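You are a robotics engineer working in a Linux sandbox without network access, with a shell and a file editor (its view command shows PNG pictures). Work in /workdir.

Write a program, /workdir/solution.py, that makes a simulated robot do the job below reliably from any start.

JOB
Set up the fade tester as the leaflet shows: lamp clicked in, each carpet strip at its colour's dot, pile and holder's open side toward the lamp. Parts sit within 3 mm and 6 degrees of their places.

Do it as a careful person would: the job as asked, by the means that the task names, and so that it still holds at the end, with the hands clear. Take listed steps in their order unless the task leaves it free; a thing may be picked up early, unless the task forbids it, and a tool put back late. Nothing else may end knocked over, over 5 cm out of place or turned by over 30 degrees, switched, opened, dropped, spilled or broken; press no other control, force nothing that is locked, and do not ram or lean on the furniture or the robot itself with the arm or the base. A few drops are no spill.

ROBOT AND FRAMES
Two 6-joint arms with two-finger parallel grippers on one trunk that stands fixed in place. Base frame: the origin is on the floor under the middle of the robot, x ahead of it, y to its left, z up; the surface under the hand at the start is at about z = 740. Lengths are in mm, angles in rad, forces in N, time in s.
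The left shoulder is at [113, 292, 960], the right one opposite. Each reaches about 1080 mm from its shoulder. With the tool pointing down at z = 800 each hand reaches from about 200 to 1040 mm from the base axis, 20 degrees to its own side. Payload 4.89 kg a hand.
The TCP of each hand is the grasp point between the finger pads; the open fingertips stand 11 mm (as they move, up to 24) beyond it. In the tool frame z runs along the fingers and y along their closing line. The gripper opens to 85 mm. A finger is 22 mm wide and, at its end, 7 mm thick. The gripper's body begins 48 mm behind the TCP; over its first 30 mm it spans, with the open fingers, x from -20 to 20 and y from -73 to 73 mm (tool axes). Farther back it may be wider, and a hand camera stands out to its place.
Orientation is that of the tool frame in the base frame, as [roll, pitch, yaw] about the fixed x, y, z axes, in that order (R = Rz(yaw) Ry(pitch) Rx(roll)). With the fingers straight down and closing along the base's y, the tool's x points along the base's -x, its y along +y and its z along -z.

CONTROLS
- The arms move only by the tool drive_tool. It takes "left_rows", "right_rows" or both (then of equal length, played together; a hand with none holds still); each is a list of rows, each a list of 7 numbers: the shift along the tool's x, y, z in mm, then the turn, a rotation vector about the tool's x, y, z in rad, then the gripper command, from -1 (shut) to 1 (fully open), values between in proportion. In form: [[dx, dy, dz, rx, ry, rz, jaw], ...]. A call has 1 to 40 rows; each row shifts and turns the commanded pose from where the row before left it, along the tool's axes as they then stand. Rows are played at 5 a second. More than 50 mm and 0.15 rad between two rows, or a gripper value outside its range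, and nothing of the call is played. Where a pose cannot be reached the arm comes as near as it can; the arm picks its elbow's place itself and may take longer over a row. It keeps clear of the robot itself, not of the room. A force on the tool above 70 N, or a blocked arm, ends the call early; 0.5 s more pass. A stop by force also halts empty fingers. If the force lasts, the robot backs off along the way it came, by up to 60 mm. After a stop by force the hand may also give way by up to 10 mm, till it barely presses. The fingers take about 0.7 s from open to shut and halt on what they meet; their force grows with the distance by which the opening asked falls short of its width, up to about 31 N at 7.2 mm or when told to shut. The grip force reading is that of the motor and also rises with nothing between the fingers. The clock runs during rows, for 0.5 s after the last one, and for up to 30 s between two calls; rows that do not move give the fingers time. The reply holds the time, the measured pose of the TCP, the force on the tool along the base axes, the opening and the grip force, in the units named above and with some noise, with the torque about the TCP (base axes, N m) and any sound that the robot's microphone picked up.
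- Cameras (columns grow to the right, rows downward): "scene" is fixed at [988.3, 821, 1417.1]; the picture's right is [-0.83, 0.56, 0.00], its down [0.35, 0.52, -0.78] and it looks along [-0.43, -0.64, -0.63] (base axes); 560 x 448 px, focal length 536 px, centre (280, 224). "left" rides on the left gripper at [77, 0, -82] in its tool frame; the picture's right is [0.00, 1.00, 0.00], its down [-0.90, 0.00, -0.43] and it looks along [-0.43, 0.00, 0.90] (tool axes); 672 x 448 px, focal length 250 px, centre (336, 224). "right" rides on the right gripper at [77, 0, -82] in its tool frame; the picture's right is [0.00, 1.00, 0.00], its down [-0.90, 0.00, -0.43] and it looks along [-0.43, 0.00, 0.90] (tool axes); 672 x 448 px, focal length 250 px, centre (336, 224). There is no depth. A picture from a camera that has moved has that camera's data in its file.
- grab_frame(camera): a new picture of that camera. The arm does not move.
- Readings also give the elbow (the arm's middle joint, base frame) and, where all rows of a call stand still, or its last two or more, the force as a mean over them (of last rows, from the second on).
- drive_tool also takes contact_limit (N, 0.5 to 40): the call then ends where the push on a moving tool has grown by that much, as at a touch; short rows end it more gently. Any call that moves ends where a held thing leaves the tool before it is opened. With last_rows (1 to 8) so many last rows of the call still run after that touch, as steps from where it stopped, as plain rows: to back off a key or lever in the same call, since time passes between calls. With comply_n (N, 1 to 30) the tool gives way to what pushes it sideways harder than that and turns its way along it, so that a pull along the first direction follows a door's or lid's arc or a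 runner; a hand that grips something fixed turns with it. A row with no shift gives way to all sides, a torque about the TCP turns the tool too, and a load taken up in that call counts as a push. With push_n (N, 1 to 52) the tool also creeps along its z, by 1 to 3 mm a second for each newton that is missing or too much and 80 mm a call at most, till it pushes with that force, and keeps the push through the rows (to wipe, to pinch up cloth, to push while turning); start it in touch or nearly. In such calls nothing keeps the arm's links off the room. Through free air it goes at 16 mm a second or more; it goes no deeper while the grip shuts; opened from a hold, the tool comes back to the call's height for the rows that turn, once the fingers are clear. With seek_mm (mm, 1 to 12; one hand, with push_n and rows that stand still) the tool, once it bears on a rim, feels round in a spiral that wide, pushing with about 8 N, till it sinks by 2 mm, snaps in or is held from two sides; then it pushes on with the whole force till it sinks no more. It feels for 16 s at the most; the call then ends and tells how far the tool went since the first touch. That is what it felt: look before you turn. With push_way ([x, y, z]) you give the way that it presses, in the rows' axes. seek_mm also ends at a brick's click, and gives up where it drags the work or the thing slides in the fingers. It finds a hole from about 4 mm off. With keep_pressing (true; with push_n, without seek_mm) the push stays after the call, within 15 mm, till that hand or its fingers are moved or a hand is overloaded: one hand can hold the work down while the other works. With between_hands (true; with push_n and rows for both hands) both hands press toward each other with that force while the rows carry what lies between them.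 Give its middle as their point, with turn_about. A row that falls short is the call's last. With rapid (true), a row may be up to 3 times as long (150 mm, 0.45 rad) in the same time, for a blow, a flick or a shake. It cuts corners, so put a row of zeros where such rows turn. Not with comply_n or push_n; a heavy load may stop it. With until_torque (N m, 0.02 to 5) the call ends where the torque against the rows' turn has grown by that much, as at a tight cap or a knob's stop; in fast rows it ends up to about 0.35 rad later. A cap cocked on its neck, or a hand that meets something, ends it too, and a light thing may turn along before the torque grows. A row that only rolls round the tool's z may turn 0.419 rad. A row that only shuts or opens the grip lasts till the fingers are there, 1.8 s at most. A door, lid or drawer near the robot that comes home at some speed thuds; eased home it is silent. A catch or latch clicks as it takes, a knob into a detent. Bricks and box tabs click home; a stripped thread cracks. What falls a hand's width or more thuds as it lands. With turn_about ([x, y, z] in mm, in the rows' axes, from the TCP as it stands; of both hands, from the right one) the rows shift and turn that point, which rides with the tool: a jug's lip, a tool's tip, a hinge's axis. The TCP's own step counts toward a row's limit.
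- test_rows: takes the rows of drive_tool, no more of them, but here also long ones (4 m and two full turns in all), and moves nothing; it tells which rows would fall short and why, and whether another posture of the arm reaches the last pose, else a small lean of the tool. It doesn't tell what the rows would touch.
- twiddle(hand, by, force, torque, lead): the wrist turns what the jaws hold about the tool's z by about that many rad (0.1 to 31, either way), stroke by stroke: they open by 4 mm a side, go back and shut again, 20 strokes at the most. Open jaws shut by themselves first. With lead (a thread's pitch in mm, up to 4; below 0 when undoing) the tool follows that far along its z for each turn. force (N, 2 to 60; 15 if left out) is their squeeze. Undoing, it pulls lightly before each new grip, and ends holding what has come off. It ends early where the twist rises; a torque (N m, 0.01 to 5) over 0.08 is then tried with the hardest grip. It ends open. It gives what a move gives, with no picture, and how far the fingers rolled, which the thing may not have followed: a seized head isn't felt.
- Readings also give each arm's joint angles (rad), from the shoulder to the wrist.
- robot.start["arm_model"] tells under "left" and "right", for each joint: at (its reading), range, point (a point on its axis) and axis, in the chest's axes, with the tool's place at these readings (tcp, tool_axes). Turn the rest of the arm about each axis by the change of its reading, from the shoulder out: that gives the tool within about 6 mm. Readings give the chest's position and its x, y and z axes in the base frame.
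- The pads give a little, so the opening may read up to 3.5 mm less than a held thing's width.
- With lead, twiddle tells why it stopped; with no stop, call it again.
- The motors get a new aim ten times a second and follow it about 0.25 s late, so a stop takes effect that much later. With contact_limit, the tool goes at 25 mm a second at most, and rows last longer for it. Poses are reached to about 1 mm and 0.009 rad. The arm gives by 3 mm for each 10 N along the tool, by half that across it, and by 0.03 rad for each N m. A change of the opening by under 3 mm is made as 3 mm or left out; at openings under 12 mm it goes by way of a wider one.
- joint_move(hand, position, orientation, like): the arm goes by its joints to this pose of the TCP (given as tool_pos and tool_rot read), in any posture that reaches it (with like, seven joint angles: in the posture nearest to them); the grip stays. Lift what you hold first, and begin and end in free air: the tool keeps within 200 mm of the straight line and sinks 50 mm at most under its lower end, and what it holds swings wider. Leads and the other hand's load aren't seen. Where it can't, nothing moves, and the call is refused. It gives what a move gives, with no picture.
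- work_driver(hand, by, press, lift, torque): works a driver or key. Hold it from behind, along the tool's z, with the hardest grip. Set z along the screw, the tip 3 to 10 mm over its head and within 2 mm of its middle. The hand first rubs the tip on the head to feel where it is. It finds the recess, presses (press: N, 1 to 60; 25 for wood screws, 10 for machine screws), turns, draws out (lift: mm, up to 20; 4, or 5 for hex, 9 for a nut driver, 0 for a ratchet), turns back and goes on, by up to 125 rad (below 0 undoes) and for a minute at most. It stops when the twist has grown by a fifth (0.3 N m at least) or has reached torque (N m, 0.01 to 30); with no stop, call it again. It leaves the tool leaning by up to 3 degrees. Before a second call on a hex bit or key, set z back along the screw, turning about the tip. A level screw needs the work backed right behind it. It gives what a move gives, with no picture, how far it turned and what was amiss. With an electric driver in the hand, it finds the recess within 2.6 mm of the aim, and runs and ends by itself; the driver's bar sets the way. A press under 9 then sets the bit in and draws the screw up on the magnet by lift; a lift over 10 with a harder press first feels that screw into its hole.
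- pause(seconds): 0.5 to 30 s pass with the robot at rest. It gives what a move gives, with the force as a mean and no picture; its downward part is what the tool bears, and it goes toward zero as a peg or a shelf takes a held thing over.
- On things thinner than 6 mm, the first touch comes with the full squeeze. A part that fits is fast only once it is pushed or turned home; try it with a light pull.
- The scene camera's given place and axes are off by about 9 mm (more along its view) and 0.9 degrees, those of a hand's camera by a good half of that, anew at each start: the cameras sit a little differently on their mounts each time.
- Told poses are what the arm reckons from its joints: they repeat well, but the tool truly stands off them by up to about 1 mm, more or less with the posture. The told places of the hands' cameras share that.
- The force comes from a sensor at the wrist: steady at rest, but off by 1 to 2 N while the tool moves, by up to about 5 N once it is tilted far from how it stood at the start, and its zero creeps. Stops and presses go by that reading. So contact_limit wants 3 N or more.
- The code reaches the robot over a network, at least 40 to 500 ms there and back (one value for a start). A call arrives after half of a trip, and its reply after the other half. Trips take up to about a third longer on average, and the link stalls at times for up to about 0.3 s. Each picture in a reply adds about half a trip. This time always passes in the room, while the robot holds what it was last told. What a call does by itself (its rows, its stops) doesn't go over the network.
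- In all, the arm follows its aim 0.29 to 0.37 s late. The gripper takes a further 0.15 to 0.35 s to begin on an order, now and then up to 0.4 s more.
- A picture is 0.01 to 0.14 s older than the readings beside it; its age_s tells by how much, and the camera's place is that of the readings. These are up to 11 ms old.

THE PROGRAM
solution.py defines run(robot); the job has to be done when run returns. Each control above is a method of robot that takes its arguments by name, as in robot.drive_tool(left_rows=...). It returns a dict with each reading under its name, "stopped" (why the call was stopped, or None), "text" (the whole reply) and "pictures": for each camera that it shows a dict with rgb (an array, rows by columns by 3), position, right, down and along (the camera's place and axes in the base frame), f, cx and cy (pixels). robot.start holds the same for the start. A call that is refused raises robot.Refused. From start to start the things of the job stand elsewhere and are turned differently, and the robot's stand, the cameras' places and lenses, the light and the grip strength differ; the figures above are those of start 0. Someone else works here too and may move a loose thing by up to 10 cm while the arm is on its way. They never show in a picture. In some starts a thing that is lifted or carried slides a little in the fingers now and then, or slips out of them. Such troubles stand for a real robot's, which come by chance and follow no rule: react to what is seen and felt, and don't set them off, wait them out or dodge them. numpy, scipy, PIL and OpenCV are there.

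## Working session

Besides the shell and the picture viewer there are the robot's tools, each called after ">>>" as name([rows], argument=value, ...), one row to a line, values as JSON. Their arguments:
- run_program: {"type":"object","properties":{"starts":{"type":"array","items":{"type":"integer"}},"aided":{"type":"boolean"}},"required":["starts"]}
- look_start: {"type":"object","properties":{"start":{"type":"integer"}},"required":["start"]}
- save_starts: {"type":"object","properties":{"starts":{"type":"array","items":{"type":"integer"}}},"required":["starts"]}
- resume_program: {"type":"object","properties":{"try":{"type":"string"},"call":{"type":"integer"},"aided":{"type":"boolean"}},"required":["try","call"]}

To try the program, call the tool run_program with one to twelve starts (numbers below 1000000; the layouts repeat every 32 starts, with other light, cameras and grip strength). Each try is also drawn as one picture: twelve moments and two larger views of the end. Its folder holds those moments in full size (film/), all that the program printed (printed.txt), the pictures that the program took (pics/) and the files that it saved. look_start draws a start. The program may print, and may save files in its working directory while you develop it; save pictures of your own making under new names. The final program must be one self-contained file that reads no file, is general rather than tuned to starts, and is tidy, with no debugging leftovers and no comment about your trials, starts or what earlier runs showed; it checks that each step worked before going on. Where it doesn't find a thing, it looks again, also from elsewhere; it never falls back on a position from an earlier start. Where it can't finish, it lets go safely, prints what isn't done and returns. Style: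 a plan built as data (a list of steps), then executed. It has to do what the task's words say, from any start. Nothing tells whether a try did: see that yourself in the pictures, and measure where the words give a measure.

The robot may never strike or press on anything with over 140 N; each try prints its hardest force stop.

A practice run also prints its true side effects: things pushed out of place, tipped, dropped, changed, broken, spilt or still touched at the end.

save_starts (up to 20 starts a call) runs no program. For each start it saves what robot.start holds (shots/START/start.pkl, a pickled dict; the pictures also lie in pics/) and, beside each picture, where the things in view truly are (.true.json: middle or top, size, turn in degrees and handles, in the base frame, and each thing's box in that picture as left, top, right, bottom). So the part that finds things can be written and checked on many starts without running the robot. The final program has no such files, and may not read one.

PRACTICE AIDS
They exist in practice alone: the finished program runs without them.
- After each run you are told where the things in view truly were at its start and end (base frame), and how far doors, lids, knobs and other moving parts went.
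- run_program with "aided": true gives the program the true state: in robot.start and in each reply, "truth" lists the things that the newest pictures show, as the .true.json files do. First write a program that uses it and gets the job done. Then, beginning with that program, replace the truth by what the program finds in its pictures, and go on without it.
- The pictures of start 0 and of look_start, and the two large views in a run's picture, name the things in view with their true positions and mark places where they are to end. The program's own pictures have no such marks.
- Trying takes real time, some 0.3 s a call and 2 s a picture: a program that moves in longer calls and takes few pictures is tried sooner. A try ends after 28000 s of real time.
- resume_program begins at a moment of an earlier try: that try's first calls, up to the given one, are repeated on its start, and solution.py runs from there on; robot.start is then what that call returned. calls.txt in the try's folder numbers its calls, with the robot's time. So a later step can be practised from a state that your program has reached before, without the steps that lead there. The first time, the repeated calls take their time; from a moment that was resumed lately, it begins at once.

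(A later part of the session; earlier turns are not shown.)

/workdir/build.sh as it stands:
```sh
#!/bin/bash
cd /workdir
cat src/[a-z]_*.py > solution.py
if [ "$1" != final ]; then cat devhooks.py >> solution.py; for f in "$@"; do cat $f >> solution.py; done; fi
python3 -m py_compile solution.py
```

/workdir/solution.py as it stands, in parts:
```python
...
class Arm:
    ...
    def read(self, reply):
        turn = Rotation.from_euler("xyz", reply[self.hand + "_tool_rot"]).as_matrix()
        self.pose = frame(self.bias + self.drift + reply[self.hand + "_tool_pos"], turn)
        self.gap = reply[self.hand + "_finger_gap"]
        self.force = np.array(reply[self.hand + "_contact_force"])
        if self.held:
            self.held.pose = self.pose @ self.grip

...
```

```bash
cd /workdir && cat devhooks.py | head -120; sed -n '258,275p' runs/026_start46/calls.txt | cut -c1-250; ls runs/026_start46
```

```text
# ================================================================ dev hooks
import pickle as _pk, time as _tm, traceback as _tb, functools as _ft, sys as _sys
_LOG=open('log.txt','w');_REC=[];_VIEWS=[];_JOB=[None];_CUR={'t':0,'n':0}
np.set_printoptions(precision=2,suppress=True,linewidth=200)
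_LIM=dict(troubles=20,same=5,t=2600)
class _Abort(Exception):pass
def _log(*a): print('%6.1f'%_CUR['t'],*a,file=_LOG,flush=True)
def _six(p): return np.r_[p[:3,3],np.degrees(spin_of(p[:3,:3]))]
def _state(j):
    s=j.scene
    return dict(mounts={k:v.copy() for k,v in j.mounts.items()},tester=s.fixtures.get(TESTER),leaflet=s.fixtures.get(LEAFLET),rack=s.fixtures.get(RACK),stand=s.stand,dots=s.dots,clicked=s.clicked,
        area=None if s.area is None else s.area.points.copy(),bias={h:a.bias for h,a in j.arms.items()},working=j.working and j.working.hand,
        parts=[(p.kind.name,p.pose.copy(),p.colour,p.slot,p.seated,p.lost,p.strayed) for p in s.parts],
        held={h:(s.parts.index(a.held),a.grip.copy(),a.grasp.width) for h,a in j.arms.items() if a.held})
_look=Job.look
def _look2(self,arm):
    v=_look(self,arm);v.index=len(_REC);_CUR['n']+=1
    _VIEWS.append(v if len(_VIEWS)<16 else None);_REC.append(dict(told=v.told,hand=arm.hand,tool=arm.pose.copy(),gap=arm.gap,by=_sys._getframe(1).f_code.co_name,state=_state(self),t=_CUR['t'],call=_CUR['n']));_log('look',v.index,arm.hand,_REC[-1]['by'],'call',_CUR['n'])
    return v
Job.look=_look2
_tr=Job.take_reply
def _tr2(self,reply):
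    _tr(self,reply);_CUR['t']=reply['time'];_CUR['n']+=1
    if reply['time']>_LIM['t']:raise _Abort('time')
    if reply['stopped'] and 'as was asked' not in reply['stopped']:_log('   STOPPED',reply['stopped'])
    for l in reply['text'].splitlines():
        if not l.startswith(('time','left','right','chest','stopped')):_log('   TEXT',l)
Job.take_reply=_tr2
_feel=Arm.feel
def _feel2(self,way,limit,*a,**k):
    r=_feel(self,way,limit,*a,**k);j=_JOB[0]
    h=(inverse(j.scene.tester)@self.pose@self.grip)[:3,3] if self.held else self.pose[:3,3]
    _log('   feel',np.round(way,1),limit,'touch' if r else 'free',h,'F',self.force,'gap',self.gap);return r
Arm.feel=_feel2
_ref=refine
def refine(views,shape,pose,spread,blockers=(),about=None,*a_,**k):
    r=_ref(views,shape,pose,spread,blockers,about,*a_,**k);f=_sys._getframe(1)
    while f.f_code.co_name in ('fit_part','fit_and_judge','<listcomp>'):f=f.f_back
    by=f.f_code.co_name
    if len(views)==1 and hasattr(views[0],'index') and (by in Job.__dict__ or by in Scene.__dict__):
        a=pose if about is None else about;e=evidence(views,shape,r,blockers)
        _log('   fit',by,'d',_six(inverse(a)@r@inverse(pose)@a),'at',r[:3,3],'ev %.2f %d'%e)
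        _REC[views[0].index].setdefault('fits',[]).append((by,views[0].edges(shape,r,blockers)[2]))
    return r
_sh=Job.sight_held
def _sh2(self,arm,view):
    g=arm.grip.copy();_sh(self,arm,view);p=arm.held;top=frame(carry(g,p.kind.height*UP))
    _log('   held d',_six(inverse(top)@arm.grip@inverse(g)@top),'ev %.2f %d'%evidence([view],p.kind.shape,p.pose,self.scene.blockers(p)))
    _REC[view.index].setdefault('fits',[]).append(('held',view.edges(p.kind.shape,p.pose,self.scene.blockers(p))[2]))
Job.sight_held=_sh2
def _d(x):
    if isinstance(x,(Kind,Part)):return x.name
    if isinstance(x,Arm):return x.hand
    if isinstance(x,Grasp):return 'grasp(w%.0f c%.1f tilt%.0f)'%(x.width,x.cost,math.degrees(math.acos(np.clip(-x.tool[2,2],-1,1))))
    if isinstance(x,Place):return 'place(%s %s %s)'%('T' if x.fixture is TESTER else 'R' if x.fixture else '-',x.pose[:3,3],x.slot)
    if isinstance(x,Step):return describe(x)
    if isinstance(x,np.ndarray):return x[:3,3] if x.shape==(4,4) else x
    return '..' if isinstance(x,list) else x
def _wrap(name):
    f=getattr(Job,name)
    @_ft.wraps(f)
    def g(self,*a,**k):
        _log(name,*map(_d,a))
        try:return f(self,*a,**k)
        except (Trouble,Stuck) as e:
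            _log('TROUBLE in',name,e)
            if not getattr(e,'seen',0):
                e.seen=1;_CUR['troubles']=_CUR.get('troubles',0)+1;k=str(e);_CUR[k]=_CUR.get(k,0)+1
                if _CUR['troubles']>_LIM['troubles'] or ('slipped' not in k and _CUR[k]>=_LIM['same']+3*('no way' in k)):raise _Abort(k)
            raise
    setattr(Job,name,g)
for _n in 'fit take put look_round find_lost look_about click inspect withdraw'.split():_wrap(_n)
_lose=Part.lose
def _lose2(self):_log('   LOST',self.name,self.middle,'by',_sys._getframe(1).f_code.co_name);_lose(self)
Part.lose=_lose2
def _after(name):
    f=getattr(Scene,name)
    def g(self,*a,**k):
        was=self.lost;t=_tm.process_time();r=f(self,*a,**k);_log(name,r,'cpu %.1f'%(_tm.process_time()-t))
        for p in was or self.parts:_log('     ',p.name,'LOST' if p.lost else '',p.middle,'up',p.pose[2,:3],'yaw %.0f'%math.degrees(yaw_of(p.pose)),'seated' if p.seated else '','ev %.2f %d'%evidence(a[0],p.kind.shape,p.pose,self.blockers(p)))
        return r
    setattr(Scene,name,g)
_after('take_stock');_after('search')
_init=Job.__init__
def _init2(self,robot):_JOB[0]=self;_init(self,robot)
Job.__init__=_init2
_run=run
def run(robot):
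    t0=_tm.process_time()
    try:_run(robot)
    except Exception:_tb.print_exc(file=_LOG);print('EXC',_tb.format_exc()[-300:])
    for r,v in zip(_REC,_VIEWS):
        if v:r['told']=v.told
    j=_JOB[0];_log('END cpu',_tm.process_time()-t0,'pics',len(_REC),'calls',_CUR.get('n'))
    _pk.dump(dict(rec=_REC,end=_state(j),start={k:v for k,v in robot.start.items() if k!='pictures'}),open('rec.pkl','wb'))
258 674.2 s grab_frame
259 677.4 s drive_tool
260 677.5 s grab_frame
261 682.0 s drive_tool
262 682.0 s grab_frame
263 686.7 s drive_tool
264 686.7 s grab_frame
265 691.2 s drive_tool
266 691.3 s grab_frame
267 730.1 s drive_tool
268 734.9 s drive_tool
269 744.4 s drive_tool
270 759.3 s drive_tool
271 759.4 s grab_frame
272 765.4 s drive_tool
273 765.4 s grab_frame
274 769.9 s drive_tool
275 770.0 s grab_frame
calls.txt
film
film.png
log.txt
pics
printed.txt
rec.pkl
solution.py
```

```bash
cd /workdir && rm -rf src_026 && cp -r src src_026 && ./build.sh final && wc solution.py && awk 'length>120{print FILENAME": "FNR}' solution.py; python3 -m pyflakes solution.py 2>&1 | head; grep -n -i "truth\|pickle\|open(\|start [0-9]\|trial\|debug\|todo\|earlier" solution.py; grep -n "print(" solution.py; grep -n "#" solution.py | grep -v -- "-----"; python3 - <<'E'
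import ast,re,collections
s=open('/workdir/solution.py').read();t=ast.parse(s)
names=[n.name for n in ast.walk(t) if isinstance(n,(ast.FunctionDef,ast.ClassDef))]+[x.id for n in t.body if isinstance(n,ast.Assign) for y in n.targets for x in ast.walk(y) if isinstance(x,ast.Name)]
print([n for n in set(names) if len(re.findall(r'\b'+n+r'\b',s))<2])
E
```

```text
  2145  13186 105452 solution.py
python3.13: No module named pyflakes
2124:                print(f"At {describe(step)}: {trouble}.")
2133:                print(f"While withdrawing: {trouble}.")
2142:        print(f"Stopped: {trouble}.")
2145:    print("Not done: " + "; ".join(left) + "." if left else "The fade tester is set up.")
210:# A part's frame has its origin in the middle of its foot and z up. On the tester its x points
211:# away from the lamp, so a holder's open side and a strip's pile face along -x.
299:# Solids are upright prisms with rounded corners: (half x, half y, rounding, bottom, top).
1364:# A place for a part: its pose in a fixture's frame (with no fixture, in the base frame), the
1365:# heights over it at which the part's foot has to enter something, the tester's slot, and how
1366:# awkward it is to take the part from there again.
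1654:# A step of the plan: what to do, with which kind of part, and at the dot of which colour.
1665:# Sideways offsets at which a part is offered to an opening; each round begins with a new look.
[]
```

>>> run_program(starts=[24,25,26,27,28,29,30,31,38,52])

```text
start 24: the program ran to its end; ended at 744 s after 368 calls; force stops 0; side effects: none; picture: runs/027_start24/film.png
truly, at the start (base frame, mm): strip holder middle [778.0, 285.0, 773.0], turned 96.0 degrees; red fade strip middle [855.0, 93.0, 795.0], turned -140.0 degrees; black hood middle [506.0, -115.0, 754.0], turned 122.0 degrees; strip holder middle [968.0, 291.0, 773.0], turned -79.0 degrees; blue fade strip middle [780.0, 181.0, 795.0], turned -140.0 degrees; black hood middle [685.0, -201.0, 754.0], turned -130.0 degrees; strip holder middle [934.0, 188.0, 773.0], turned -58.0 degrees; green fade strip middle [893.0, 48.0, 795.0], turned -140.0 degrees; black hood middle [448.0, -154.0, 754.0], turned 17.0 degrees; strip holder middle [1005.0, 170.0, 773.0], turned 9.0 degrees; yellow fade strip middle [818.0, 137.0, 795.0], turned -140.0 degrees; black hood middle [689.0, -291.0, 754.0], turned -105.0 degrees; amber filter sleeve middle [650.0, -131.0, 795.0], turned -141.0 degrees; clear filter sleeve middle [594.0, 29.0, 802.0], turned -123.0 degrees; lamp lid middle [662.0, 147.0, 756.0], turned 118.0 degrees; lamp tube middle [587.0, -104.0, 800.0], turned -140.0 degrees
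truly, at the end (base frame, mm): strip holder middle [803.0, -32.0, 816.0], turned -90.0 degrees; red fade strip middle [803.0, -32.0, 846.0], turned -90.0 degrees; black hood middle [676.0, -33.0, 882.0], turned 90.0 degrees; strip holder middle [675.0, -32.0, 816.0], turned 90.0 degrees; blue fade strip middle [738.0, 33.0, 846.0], turned 0.0 degrees; black hood middle [804.0, -32.0, 882.0], turned -90.0 degrees; strip holder middle [739.0, 32.0, 816.0], turned 0.0 degrees; green fade strip middle [676.0, -32.0, 846.0], turned 90.0 degrees; black hood middle [739.0, 32.0, 882.0], turned 0.0 degrees; strip holder middle [738.0, -96.0, 816.0], turned 180.0 degrees; yellow fade strip middle [739.0, -95.0, 846.0], turned -180.0 degrees; black hood middle [739.0, -95.0, 882.0], turned 0.0 degrees; amber filter sleeve middle [739.0, -31.0, 848.0], turned -141.0 degrees; clear filter sleeve middle [739.0, -31.0, 845.0], turned -123.0 degrees; lamp lid middle [739.0, -32.0, 914.0], turned 95.0 degrees; lamp tube middle [739.0, -32.0, 846.0], turned -118.0 degrees
The fade tester is set up.

start 25: the program ran to its end; ended at 739 s after 353 calls; force stops 0; side effects: none; picture: runs/027_start25/film.png
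truly, at the start (base frame, mm): strip holder middle [757.0, 400.0, 773.0], turned -11.0 degrees; red fade strip middle [857.0, 138.0, 795.0], turned -144.0 degrees; black hood middle [499.0, 129.0, 754.0], turned -31.0 degrees; strip holder middle [838.0, 372.0, 773.0], turned -14.0 degrees; blue fade strip middle [789.0, 232.0, 795.0], turned -144.0 degrees; black hood middle [341.0, -83.0, 754.0], turned -43.0 degrees; strip holder middle [917.0, 279.0, 773.0], turned -15.0 degrees; green fade strip middle [891.0, 91.0, 795.0], turned -144.0 degrees; black hood middle [507.0, -167.0, 754.0], turned -25.0 degrees; strip holder middle [993.0, 148.0, 773.0], turned -5.0 degrees; yellow fade strip middle [823.0, 185.0, 795.0], turned -144.0 degrees; black hood middle [411.0, -18.0, 754.0], turned 107.0 degrees; amber filter sleeve middle [566.0, -66.0, 795.0], turned -148.0 degrees; clear filter sleeve middle [632.0, -135.0, 802.0], turned 67.0 degrees; lamp lid middle [696.0, 255.0, 756.0], turned -34.0 degrees; lamp tube middle [481.0, 13.0, 800.0], turned -133.0 degrees
truly, at the end (base frame, mm): strip holder middle [668.0, 102.0, 816.0], turned 0.0 degrees; red fade strip middle [732.0, 39.0, 846.0], turned -90.0 degrees; black hood middle [605.0, 39.0, 882.0], turned -90.0 degrees; strip holder middle [604.0, 39.0, 816.0], turned 90.0 degrees; blue fade strip middle [668.0, 102.0, 846.0], turned 0.0 degrees; black hood middle [669.0, -25.0, 882.0], turned -1.0 degrees; strip holder middle [732.0, 39.0, 816.0], turned -90.0 degrees; green fade strip middle [605.0, 38.0, 846.0], turned 90.0 degrees; black hood middle [668.0, 102.0, 882.0], turned 0.0 degrees; strip holder middle [668.0, -26.0, 816.0], turned 180.0 degrees; yellow fade strip middle [668.0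, -25.0, 846.0], turned 180.0 degrees; black hood middle [732.0, 38.0, 882.0], turned 89.0 degrees; amber filter sleeve middle [668.0, 39.0, 848.0], turned -104.0 degrees; clear filter sleeve middle [668.0, 40.0, 845.0], turned 67.0 degrees; lamp lid middle [668.0, 39.0, 914.0], turned -57.0 degrees; lamp tube middle [668.0, 39.0, 846.0], turned -133.0 degrees
The fade tester is set up.

start 26: the program ran to its end; ended at 732 s after 339 calls; force stops 0; side effects: none; picture: runs/027_start26/film.png
truly, at the start (base frame, mm): strip holder middle [782.0, 345.0, 773.0], turned 156.0 degrees; red fade strip middle [836.0, 132.0, 795.0], turned -143.0 degrees; black hood middle [550.0, -39.0, 754.0], turned 103.0 degrees; strip holder middle [826.0, 302.0, 773.0], turned -142.0 degrees; blue fade strip middle [767.0, 225.0, 795.0], turned -143.0 degrees; black hood middle [534.0, -181.0, 754.0], turned -144.0 degrees; strip holder middle [892.0, 236.0, 773.0], turned -6.0 degrees; green fade strip middle [871.0, 86.0, 795.0], turned -143.0 degrees; black hood middle [587.0, -234.0, 754.0], turned -119.0 degrees; strip holder middle [978.0, 136.0, 773.0], turned 106.0 degrees; yellow fade strip middle [801.0, 179.0, 795.0], turned -143.0 degrees; black hood middle [508.0, -258.0, 754.0], turned -84.0 degrees; amber filter sleeve middle [645.0, -142.0, 795.0], turned -160.0 degrees; clear filter sleeve middle [394.0, -45.0, 802.0], turned -142.0 degrees; lamp lid middle [576.0, 111.0, 756.0], turned 124.0 degrees; lamp tube middle [481.0, -78.0, 800.0], turned -135.0 degrees
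truly, at the end (base frame, mm): strip holder middle [704.0, 67.0, 816.0], turned 0.0 degrees; red fade strip middle [768.0, 3.0, 846.0], turned -90.0 degrees; black hood middle [640.0, 2.0, 882.0], turned 90.0 degrees; strip holder middle [639.0, 3.0, 816.0], turned 90.0 degrees; blue fade strip middle [704.0, 67.0, 846.0], turned 0.0 degrees; black hood middle [768.0, 3.0, 882.0], turned -90.0 degrees; strip holder middle [768.0, 4.0, 816.0], turned -90.0 degrees; green fade strip middle [640.0, 3.0, 846.0], turned 90.0 degrees; black hood middle [704.0, 67.0, 882.0], turned 180.0 degrees; strip holder middle [704.0, -60.0, 816.0], turned -180.0 degrees; yellow fade strip middle [705.0, -60.0, 846.0], turned 180.0 degrees; black hood middle [705.0, -59.0, 882.0], turned 180.0 degrees; amber filter sleeve middle [704.0, 4.0, 848.0], turned -160.0 degrees; clear filter sleeve middle [703.0, 4.0, 845.0], turned -142.0 degrees; lamp lid middle [703.0, 4.0, 914.0], turned 101.0 degrees; lamp tube middle [704.0, 4.0, 846.0], turned -134.0 degrees
The fade tester is set up.

start 27: the program ran to its end; ended at 814 s after 332 calls; force stops 0; side effects: none; picture: runs/027_start27/film.png
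truly, at the start (base frame, mm): strip holder middle [704.0, 226.0, 773.0], turned 25.0 degrees; red fade strip middle [888.0, 83.0, 795.0], turned -136.0 degrees; black hood middle [642.0, 161.0, 754.0], turned -61.0 degrees; strip holder middle [754.0, 282.0, 773.0], turned -176.0 degrees; blue fade strip middle [807.0, 165.0, 795.0], turned -136.0 degrees; black hood middle [596.0, -300.0, 754.0], turned 100.0 degrees; strip holder middle [870.0, 280.0, 773.0], turned -134.0 degrees; green fade strip middle [928.0, 41.0, 795.0], turned -136.0 degrees; black hood middle [381.0, -50.0, 754.0], turned 146.0 degrees; strip holder middle [913.0, 185.0, 773.0], turned -120.0 degrees; yellow fade strip middle [847.0, 124.0, 795.0], turned -136.0 degrees; black hood middle [647.0, -244.0, 754.0], turned -54.0 degrees; amber filter sleeve middle [679.0, -208.0, 795.0], turned -128.0 degrees; clear filter sleeve middle [517.0, -250.0, 802.0], turned 107.0 degrees; lamp lid middle [475.0, 5.0, 756.0], turned 36.0 degrees; lamp tube middle [514.0, -99.0, 800.0], turned -147.0 degrees
truly, at the end (base frame, mm): strip holder middle [704.0, 68.0, 816.0], turned 0.0 degrees; red fade strip middle [768.0, 4.0, 846.0], turned -90.0 degrees; black hood middle [768.0, 4.0, 882.0], turned -90.0 degrees; strip holder middle [640.0, 3.0, 816.0], turned 90.0 degrees; blue fade strip middle [704.0, 69.0, 846.0], turned 0.0 degrees; black hood middle [704.0, -61.0, 882.0], turned 0.0 degrees; strip holder middle [768.0, 4.0, 816.0], turned -90.0 degrees; green fade strip middle [639.0, 2.0, 846.0], turned 90.0 degrees; black hood middle [639.0, 2.0, 882.0], turned -90.0 degrees; strip holder middle [704.0, -60.0, 816.0], turned -180.0 degrees; yellow fade strip middle [705.0, -61.0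, 846.0], turned -180.0 degrees; black hood middle [704.0, 69.0, 882.0], turned 180.0 degrees; amber filter sleeve middle [704.0, 4.0, 848.0], turned -106.0 degrees; clear filter sleeve middle [704.0, 4.0, 845.0], turned 130.0 degrees; lamp lid middle [704.0, 3.0, 914.0], turned 36.0 degrees; lamp tube middle [704.0, 4.0, 846.0], turned -147.0 degrees
The fade tester is set up.

start 28: the program ran to its end; ended at 822 s after 359 calls; force stops 0; side effects: none; picture: runs/027_start28/film.png
truly, at the start (base frame, mm): strip holder middle [872.0, 404.0, 773.0], turned 32.0 degrees; red fade strip middle [821.0, 220.0, 795.0], turned -133.0 degrees; black hood middle [586.0, 150.0, 754.0], turned -56.0 degrees; strip holder middle [964.0, 210.0, 773.0], turned 22.0 degrees; blue fade strip middle [736.0, 300.0, 795.0], turned -133.0 degrees; black hood middle [655.0, -275.0, 754.0], turned -16.0 degrees; strip holder middle [932.0, 291.0, 773.0], turned 137.0 degrees; green fade strip middle [863.0, 181.0, 795.0], turned -133.0 degrees; black hood middle [542.0, -126.0, 754.0], turned 41.0 degrees; strip holder middle [995.0, 125.0, 773.0], turned -82.0 degrees; yellow fade strip middle [778.0, 260.0, 795.0], turned -133.0 degrees; black hood middle [594.0, -224.0, 754.0], turned -129.0 degrees; amber filter sleeve middle [642.0, -94.0, 795.0], turned -142.0 degrees; clear filter sleeve middle [581.0, -58.0, 802.0], turned -54.0 degrees; lamp lid middle [439.0, -52.0, 756.0], turned 144.0 degrees; lamp tube middle [514.0, 55.0, 800.0], turned -134.0 degrees
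truly, at the end (base frame, mm): strip holder middle [803.0, 39.0, 816.0], turned -91.0 degrees; black hood middle [675.0, 39.0, 882.0], turned -90.0 degrees; strip holder middle [675.0, 39.0, 816.0], turned 90.0 degrees; blue fade strip middle [738.0, 103.0, 846.0], turned 0.0 degrees; black hood middle [738.0, -25.0, 882.0], turned 0.0 degrees; strip holder middle [739.0, 103.0, 816.0], turned 0.0 degrees; green fade strip middle [675.0, 39.0, 846.0], turned 90.0 degrees; black hood middle [738.0, 103.0, 882.0], turned 0.0 degrees; strip holder middle [739.0, -26.0, 816.0], turned 180.0 degrees; yellow fade strip middle [739.0, -26.0, 846.0], turned 180.0 degrees; black hood middle [803.0, 39.0, 882.0], turned -91.0 degrees; amber filter sleeve middle [739.0, 39.0, 848.0], turned -97.0 degrees; clear filter sleeve middle [739.0, 39.0, 845.0], turned -54.0 degrees; lamp lid middle [740.0, 39.0, 914.0], turned 144.0 degrees; lamp tube middle [739.0, 39.0, 846.0], turned -157.0 degrees
At the hood at the yellow dot: the hood is not as it was.
The fade tester is set up.

start 29: the program ran to its end; ended at 865 s after 363 calls; force stops 0; side effects: none; picture: runs/027_start29/film.png
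truly, at the start (base frame, mm): strip holder middle [824.0, 447.0, 773.0], turned -65.0 degrees; red fade strip middle [857.0, 259.0, 795.0], turned -145.0 degrees; black hood middle [640.0, -229.0, 754.0], turned 170.0 degrees; strip holder middle [1046.0, 364.0, 773.0], turned 75.0 degrees; blue fade strip middle [791.0, 355.0, 795.0], turned -145.0 degrees; black hood middle [621.0, -65.0, 754.0], turned -27.0 degrees; strip holder middle [905.0, 455.0, 773.0], turned -153.0 degrees; green fade strip middle [890.0, 212.0, 795.0], turned -145.0 degrees; black hood middle [526.0, -106.0, 754.0], turned -41.0 degrees; strip holder middle [957.0, 329.0, 773.0], turned -105.0 degrees; yellow fade strip middle [824.0, 307.0, 795.0], turned -145.0 degrees; black hood middle [586.0, 178.0, 754.0], turned 169.0 degrees; amber filter sleeve middle [534.0, -5.0, 795.0], turned -144.0 degrees; clear filter sleeve middle [687.0, -117.0, 802.0], turned -136.0 degrees; lamp lid middle [452.0, 15.0, 756.0], turned -73.0 degrees; lamp tube middle [518.0, 79.0, 800.0], turned -136.0 degrees
truly, at the end (base frame, mm): strip holder middle [803.0, 110.0, 816.0], turned -90.0 degrees; red fade strip middle [803.0, 109.0, 846.0], turned -90.0 degrees; black hood middle [803.0, 109.0, 882.0], turned -90.0 degrees; strip holder middle [675.0, 110.0, 816.0], turned 90.0 degrees; blue fade strip middle [739.0, 174.0, 846.0], turned 0.0 degrees; black hood middle [675.0, 109.0, 882.0], turned 89.0 degrees; strip holder middle [739.0, 173.0, 816.0], turned 0.0 degrees; green fade strip middle [675.0, 109.0, 846.0], turned 90.0 degrees; black hood middle [739.0, 173.0, 882.0], turned 179.0 degrees; strip holder middle [739.0, 45.0, 816.0], turned -180.0 degrees; yellow fade strip middle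 [739.0, 45.0, 846.0], turned -179.0 degrees; black hood middle [740.0, 45.0, 882.0], turned -179.0 degrees; amber filter sleeve middle [738.0, 110.0, 848.0], turned -144.0 degrees; clear filter sleeve middle [739.0, 109.0, 845.0], turned -135.0 degrees; lamp lid middle [739.0, 109.0, 914.0], turned -76.0 degrees; lamp tube middle [739.0, 110.0, 846.0], turned -159.0 degrees
At the holder at the green dot: the holder slipped out of the fingers.
The fade tester is set up.

start 30: the program ran to its end; ended at 787 s after 359 calls; force stops 0; side effects: none; picture: runs/027_start30/film.png
truly, at the start (base frame, mm): strip holder middle [892.0, 289.0, 773.0], turned 76.0 degrees; red fade strip middle [804.0, 145.0, 795.0], turned -135.0 degrees; black hood middle [513.0, 76.0, 754.0], turned 17.0 degrees; strip holder middle [874.0, 172.0, 773.0], turned 145.0 degrees; blue fade strip middle [721.0, 226.0, 795.0], turned -135.0 degrees; black hood middle [559.0, 148.0, 754.0], turned -146.0 degrees; strip holder middle [1038.0, 192.0, 773.0], turned 150.0 degrees; green fade strip middle [845.0, 104.0, 795.0], turned -135.0 degrees; black hood middle [436.0, -86.0, 754.0], turned 39.0 degrees; strip holder middle [968.0, 103.0, 773.0], turned -65.0 degrees; yellow fade strip middle [762.0, 186.0, 795.0], turned -135.0 degrees; black hood middle [388.0, -116.0, 754.0], turned -52.0 degrees; amber filter sleeve middle [687.0, -209.0, 795.0], turned -157.0 degrees; clear filter sleeve middle [560.0, -268.0, 802.0], turned 119.0 degrees; lamp lid middle [426.0, -7.0, 756.0], turned -151.0 degrees; lamp tube middle [520.0, -95.0, 800.0], turned -139.0 degrees
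truly, at the end (base frame, mm): strip holder middle [768.0, 3.0, 816.0], turned -90.0 degrees; red fade strip middle [768.0, 3.0, 846.0], turned -90.0 degrees; black hood middle [703.0, 67.0, 882.0], turned 0.0 degrees; strip holder middle [704.0, 68.0, 816.0], turned 0.0 degrees; blue fade strip middle [704.0, 68.0, 846.0], turned 0.0 degrees; black hood middle [768.0, 4.0, 882.0], turned -91.0 degrees; strip holder middle [640.0, 4.0, 816.0], turned 90.0 degrees; green fade strip middle [640.0, 4.0, 846.0], turned 90.0 degrees; black hood middle [704.0, -61.0, 882.0], turned 0.0 degrees; strip holder middle [704.0, -61.0, 816.0], turned -180.0 degrees; yellow fade strip middle [704.0, -61.0, 846.0], turned 180.0 degrees; black hood middle [640.0, 4.0, 882.0], turned -90.0 degrees; amber filter sleeve middle [703.0, 4.0, 848.0], turned -135.0 degrees; clear filter sleeve middle [704.0, 4.0, 845.0], turned 142.0 degrees; lamp lid middle [704.0, 3.0, 914.0], turned -170.0 degrees; lamp tube middle [704.0, 4.0, 846.0], turned -139.0 degrees
The fade tester is set up.

start 31: the program ran to its end; ended at 750 s after 338 calls; force stops 0; side effects: none; picture: runs/027_start31/film.png
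truly, at the start (base frame, mm): strip holder middle [801.0, 328.0, 773.0], turned -162.0 degrees; red fade strip middle [804.0, 154.0, 795.0], turned -128.0 degrees; black hood middle [447.0, -6.0, 754.0], turned -150.0 degrees; strip holder middle [901.0, 305.0, 773.0], turned 171.0 degrees; blue fade strip middle [713.0, 226.0, 795.0], turned -128.0 degrees; black hood middle [547.0, 63.0, 754.0], turned -13.0 degrees; strip holder middle [855.0, 236.0, 773.0], turned 32.0 degrees; green fade strip middle [850.0, 119.0, 795.0], turned -128.0 degrees; black hood middle [623.0, -215.0, 754.0], turned -24.0 degrees; strip holder middle [1023.0, 21.0, 773.0], turned 159.0 degrees; yellow fade strip middle [758.0, 190.0, 795.0], turned -128.0 degrees; black hood middle [416.0, -71.0, 754.0], turned 27.0 degrees; amber filter sleeve middle [594.0, -80.0, 795.0], turned -127.0 degrees; clear filter sleeve middle [602.0, 157.0, 802.0], turned 82.0 degrees; lamp lid middle [479.0, -128.0, 756.0], turned -94.0 degrees; lamp tube middle [513.0, -37.0, 800.0], turned -135.0 degrees
truly, at the end (base frame, mm): strip holder middle [704.0, 67.0, 816.0], turned 0.0 degrees; red fade strip middle [769.0, 4.0, 846.0], turned -90.0 degrees; black hood middle [703.0, -61.0, 882.0], turned -180.0 degrees; strip holder middle [768.0, 4.0, 816.0], turned -90.0 degrees; blue fade strip middle [704.0, 67.0, 846.0], turned 0.0 degrees; black hood middle [640.0, 3.0, 882.0], turned 90.0 degrees; strip holder middle [640.0, 3.0, 816.0], turned 90.0 degrees; green fade strip middle [640.0, 3.0, 846.0], turned 90.0 degrees; black hood middle [704.0, 66.0, 882.0], turned 0.0 degrees; strip holder middle [704.0, -60.0, 816.0], turned 180.0 degrees; black hood middle [769.0, 3.0, 882.0],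 turned 90.0 degrees; amber filter sleeve middle [704.0, 3.0, 848.0], turned -127.0 degrees; clear filter sleeve middle [703.0, 4.0, 845.0], turned 59.0 degrees; lamp lid middle [703.0, 4.0, 914.0], turned -95.0 degrees; lamp tube middle [704.0, 4.0, 846.0], turned -135.0 degrees
The fade tester is set up.

start 38: the program ran to its end; ended at 879 s after 375 calls; force stops 0; side effects: none; picture: runs/027_start38/film.png
truly, at the start (base frame, mm): strip holder middle [854.0, 416.0, 773.0], turned -141.0 degrees; red fade strip middle [811.0, 209.0, 795.0], turned -133.0 degrees; black hood middle [663.0, 243.0, 754.0], turned 164.0 degrees; strip holder middle [892.0, 240.0, 773.0], turned -52.0 degrees; blue fade strip middle [727.0, 289.0, 795.0], turned -133.0 degrees; black hood middle [579.0, -227.0, 754.0], turned 110.0 degrees; strip holder middle [979.0, 351.0, 773.0], turned -30.0 degrees; green fade strip middle [853.0, 169.0, 795.0], turned -133.0 degrees; black hood middle [540.0, -50.0, 754.0], turned -108.0 degrees; strip holder middle [863.0, 314.0, 773.0], turned 174.0 degrees; yellow fade strip middle [769.0, 249.0, 795.0], turned -133.0 degrees; black hood middle [624.0, -65.0, 754.0], turned 169.0 degrees; amber filter sleeve middle [683.0, -127.0, 795.0], turned -106.0 degrees; clear filter sleeve middle [629.0, -183.0, 802.0], turned 124.0 degrees; lamp lid middle [466.0, 50.0, 756.0], turned -41.0 degrees; lamp tube middle [534.0, 129.0, 800.0], turned -148.0 degrees
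truly, at the end (base frame, mm): strip holder middle [768.0, 74.0, 816.0], turned -90.0 degrees; red fade strip middle [768.0, 74.0, 846.0], turned -91.0 degrees; black hood middle [640.0, 73.0, 882.0], turned 90.0 degrees; strip holder middle [639.0, 74.0, 816.0], turned 90.0 degrees; blue fade strip middle [704.0, 138.0, 846.0], turned 0.0 degrees; black hood middle [704.0, 138.0, 882.0], turned 0.0 degrees; strip holder middle [704.0, 10.0, 816.0], turned -180.0 degrees; green fade strip middle [640.0, 73.0, 846.0], turned 90.0 degrees; black hood middle [768.0, 74.0, 882.0], turned -90.0 degrees; strip holder middle [704.0, 138.0, 816.0], turned 0.0 degrees; yellow fade strip middle [705.0, 10.0, 846.0], turned -180.0 degrees; black hood middle [705.0, 10.0, 882.0], turned 0.0 degrees; amber filter sleeve middle [704.0, 74.0, 848.0], turned -129.0 degrees; clear filter sleeve middle [704.0, 74.0, 845.0], turned 147.0 degrees; lamp lid middle [704.0, 74.0, 914.0], turned -56.0 degrees; lamp tube middle [704.0, 74.0, 846.0], turned -171.0 degrees
At the lamp lid: the lamp lid slipped out of the fingers.
The fade tester is set up.

start 52: the program ran to its end; ended at 784 s after 364 calls; force stops 0; side effects: none; picture: runs/027_start52/film.png
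truly, at the start (base frame, mm): strip holder middle [835.0, 3.0, 773.0], turned 136.0 degrees; red fade strip middle [774.0, -186.0, 795.0], turned 168.0 degrees; black hood middle [392.0, -22.0, 754.0], turned 122.0 degrees; strip holder middle [935.0, -52.0, 773.0], turned 75.0 degrees; blue fade strip middle [798.0, -73.0, 795.0], turned 168.0 degrees; black hood middle [309.0, -103.0, 754.0], turned -171.0 degrees; strip holder middle [967.0, -333.0, 773.0], turned 168.0 degrees; green fade strip middle [762.0, -243.0, 795.0], turned 168.0 degrees; black hood middle [332.0, -157.0, 754.0], turned 68.0 degrees; strip holder middle [977.0, -242.0, 773.0], turned 94.0 degrees; yellow fade strip middle [786.0, -130.0, 795.0], turned 168.0 degrees; black hood middle [288.0, 1.0, 754.0], turned -62.0 degrees; amber filter sleeve middle [463.0, -273.0, 795.0], turned 179.0 degrees; clear filter sleeve middle [348.0, -359.0, 802.0], turned -86.0 degrees; lamp lid middle [372.0, -252.0, 756.0], turned -17.0 degrees; lamp tube middle [440.0, -121.0, 800.0], turned 157.0 degrees
truly, at the end (base frame, mm): strip holder middle [646.0, -149.0, 816.0], turned -45.0 degrees; red fade strip middle [645.0, -240.0, 846.0], turned -135.0 degrees; black hood middle [645.0, -240.0, 882.0], turned 45.0 degrees; strip holder middle [555.0, -150.0, 816.0], turned 45.0 degrees; blue fade strip middle [646.0, -149.0, 846.0], turned -45.0 degrees; black hood middle [555.0, -150.0, 882.0], turned 45.0 degrees; strip holder middle [555.0, -240.0, 816.0], turned 135.0 degrees; green fade strip middle [555.0, -150.0, 846.0], turned 45.0 degrees; black hood middle [555.0, -240.0, 882.0], turned 135.0 degrees; strip holder middle [645.0, -240.0, 816.0], turned -135.0 degrees; yellow fade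 strip middle [555.0, -241.0, 846.0], turned 136.0 degrees; black hood middle [646.0, -150.0, 882.0], turned -45.0 degrees; amber filter sleeve middle [601.0, -195.0, 848.0], turned 178.0 degrees; clear filter sleeve middle [600.0, -195.0, 845.0], turned -63.0 degrees; lamp lid middle [600.0, -195.0, 914.0], turned -17.0 degrees; lamp tube middle [600.0, -195.0, 846.0], turned 134.0 degrees
At the hood at the blue dot: the hood is not as it was.
The fade tester is set up.
```

```bash
cd /workdir && cat > t58.py <<'E'
import glob,cv2,numpy as np,json
def last(run,n):
    return sorted(glob.glob(f'runs/027_start{run}/pics/*.png'),key=lambda f:int(f.split('/')[-1].split('_')[0]))[-n:]
rows=[]
for s in (28,31):
    ims=[]
    for f in last(s,4):
        im=cv2.imread(f);im=(255*(im/255.)**0.75).astype(np.uint8);cv2.putText(im,str(s),(6,24),0,.8,(0,255,255),2);ims.append(im)
    rows.append(np.vstack([np.hstack(ims[:2]),np.hstack(ims[2:])]))
cv2.imwrite('view/end28.png',rows[0]);cv2.imwrite('view/end31.png',rows[1])
E
python3 t58.py; cmp solution.py runs/027_start24/solution.py && echo same
```

```text
same
```

View /workdir/view/end28.png

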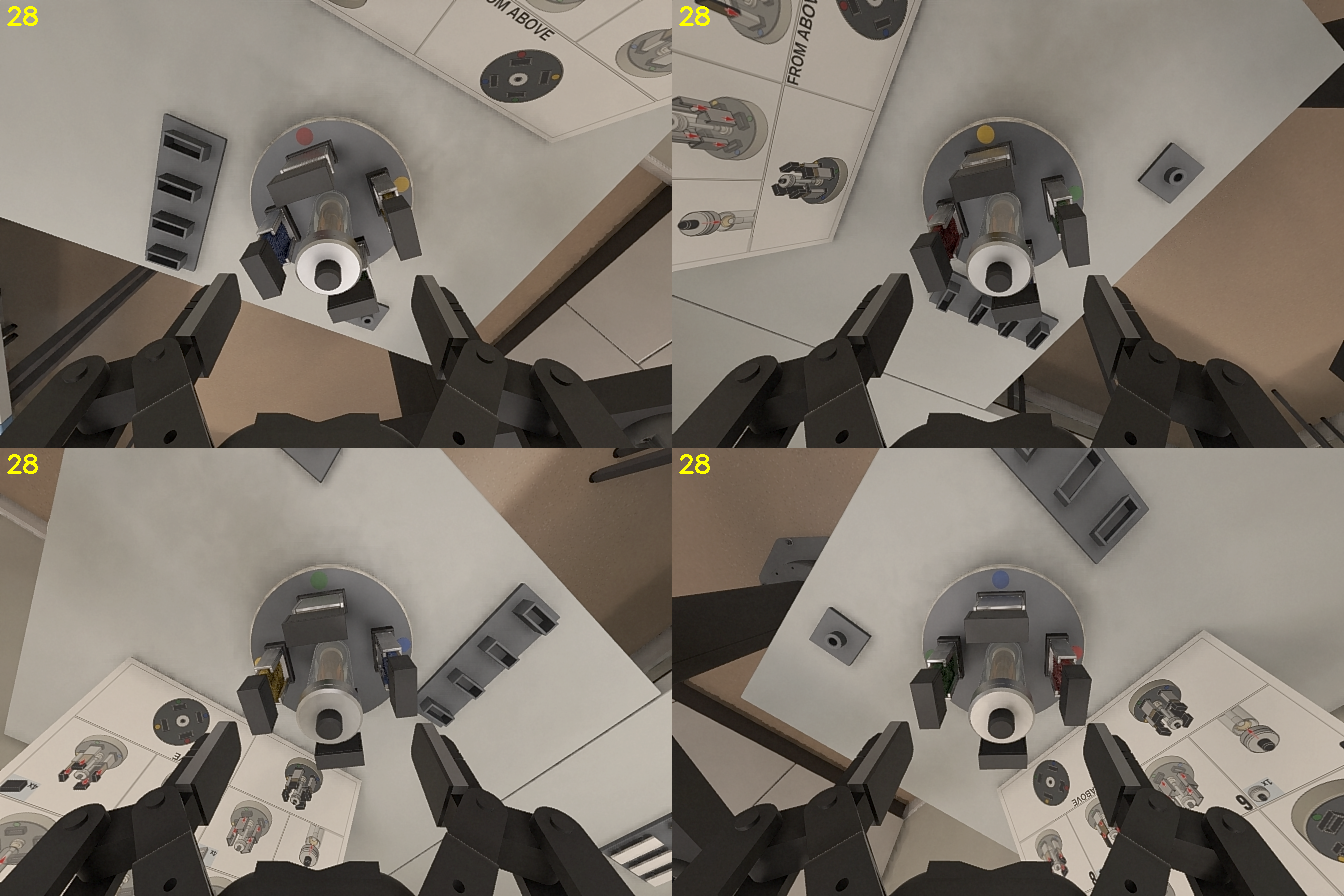

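View /workdir/view/end31.png

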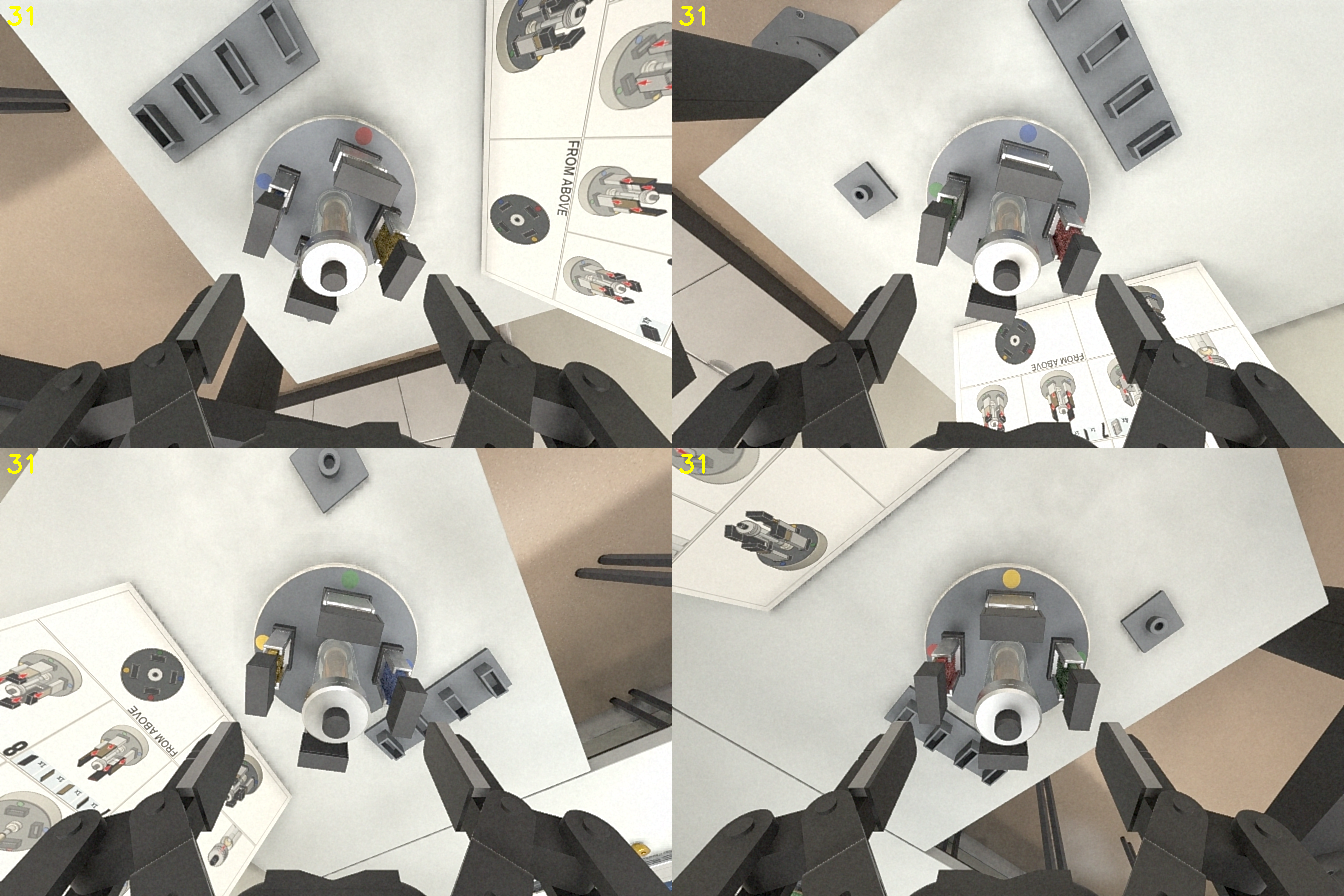

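```bash
cd /workdir && cat > t59.py <<'E'
import glob,cv2,numpy as np,json
def pics(run):return sorted([f for f in glob.glob(f'runs/027_start{run}/pics/*.png')],key=lambda f:int(f.split('/')[-1].split('_')[0]))
ims=[]
for s in (24,25,26,27,29,30,38,52):
    for f in pics(s)[-2:]:
        im=cv2.imread(f)[95:345,211:461];im=cv2.resize((255*(im/255.)**0.7).astype(np.uint8),(330,330),interpolation=cv2.INTER_CUBIC);cv2.putText(im,str(s),(6,24),0,.8,(0,255,255),2);ims.append(im)
cv2.imwrite('view/ends.png',np.vstack([np.hstack(ims[k:k+4]) for k in range(0,16,4)]))
for s in (28,52):
    P=pics(s)
    for i,f in enumerate(P[-26:-4]):
        p=json.load(open(f[:-3]+'json'));print(s,f.split('/')[-1],np.round(p['position']))
E
python3 t59.py
```

```text
28 288_left.png [ 598.   38. 1056.]
28 296_left.png [ 598.   38. 1022.]
28 299_left.png [836. 206. 972.]
28 306_left.png [ 738. -102. 1056.]
28 314_left.png [ 739. -103. 1022.]
28 317_left.png [ 535. -176.  898.]
28 323_left.png [ 726.   38. 1034.]
28 331_left.png [ 726.   39. 1026.]
28 334_left.png [491. -68. 897.]
28 341_left.png [ 739.  180. 1034.]
28 349_left.png [ 739.  179. 1026.]
28 352_left.png [522. 106. 898.]
28 358_left.png [ 599.   39. 1035.]
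28 367_left.png [ 601.   38. 1028.]
28 370_right.png [ 636. -346.  899.]
28 373_right.png [ 740. -345. 1022.]
28 375_right.png [ 594. -367. 1022.]
28 377_right.png [ 558. -217. 1022.]
28 379_right.png [ 699. -169. 1022.]
28 381_right.png [ 652. -424.  899.]
28 388_right.png [ 738.  -99. 1034.]
28 396_right.png [ 738. -100. 1028.]
52 294_right.png [ 502.  -94. 1054.]
52 302_right.png [ 503.  -96. 1022.]
52 305_right.png [ 772. -207.  972.]
52 311_right.png [ 501. -292. 1054.]
52 319_right.png [ 502. -294. 1022.]
52 322_right.png [330. -63. 899.]
52 328_right.png [ 593. -186. 1035.]
52 338_right.png [ 592. -187. 1027.]
52 341_right.png [222. -35. 898.]
52 343_right.png [ 242.  103. 1021.]
52 345_right.png [ 184.  -35. 1022.]
52 347_right.png [ 319. -107. 1021.]
52 349_right.png [ 401.   18. 1022.]
52 353_right.png [303.  -1. 899.]
52 359_right.png [ 592. -203. 1034.]
52 368_right.png [ 594. -203. 1026.]
52 371_right.png [ 323. -180.  898.]
52 377_right.png [ 501.  -94. 1034.]
52 385_right.png [ 502.  -96. 1026.]
52 387_right.png [ 262. -128.  898.]
52 394_right.png [ 502. -294. 1034.]
52 402_right.png [ 503. -294. 1026.]
```

View /workdir/view/ends.png

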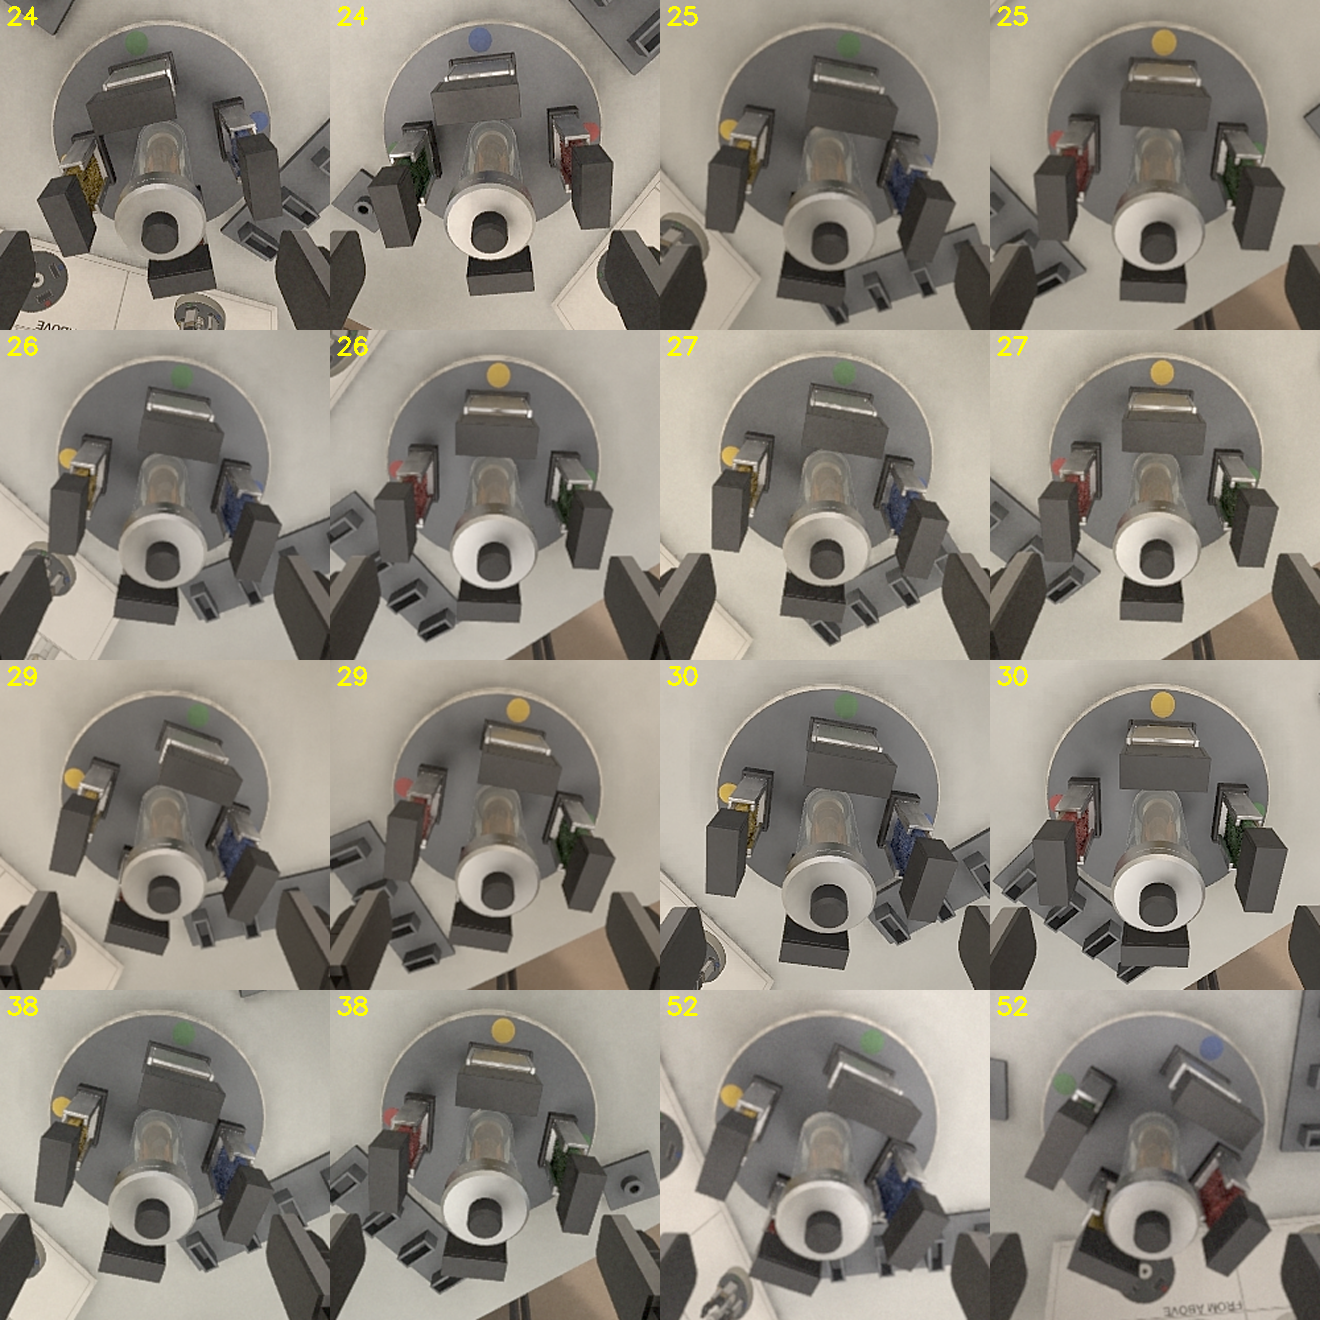

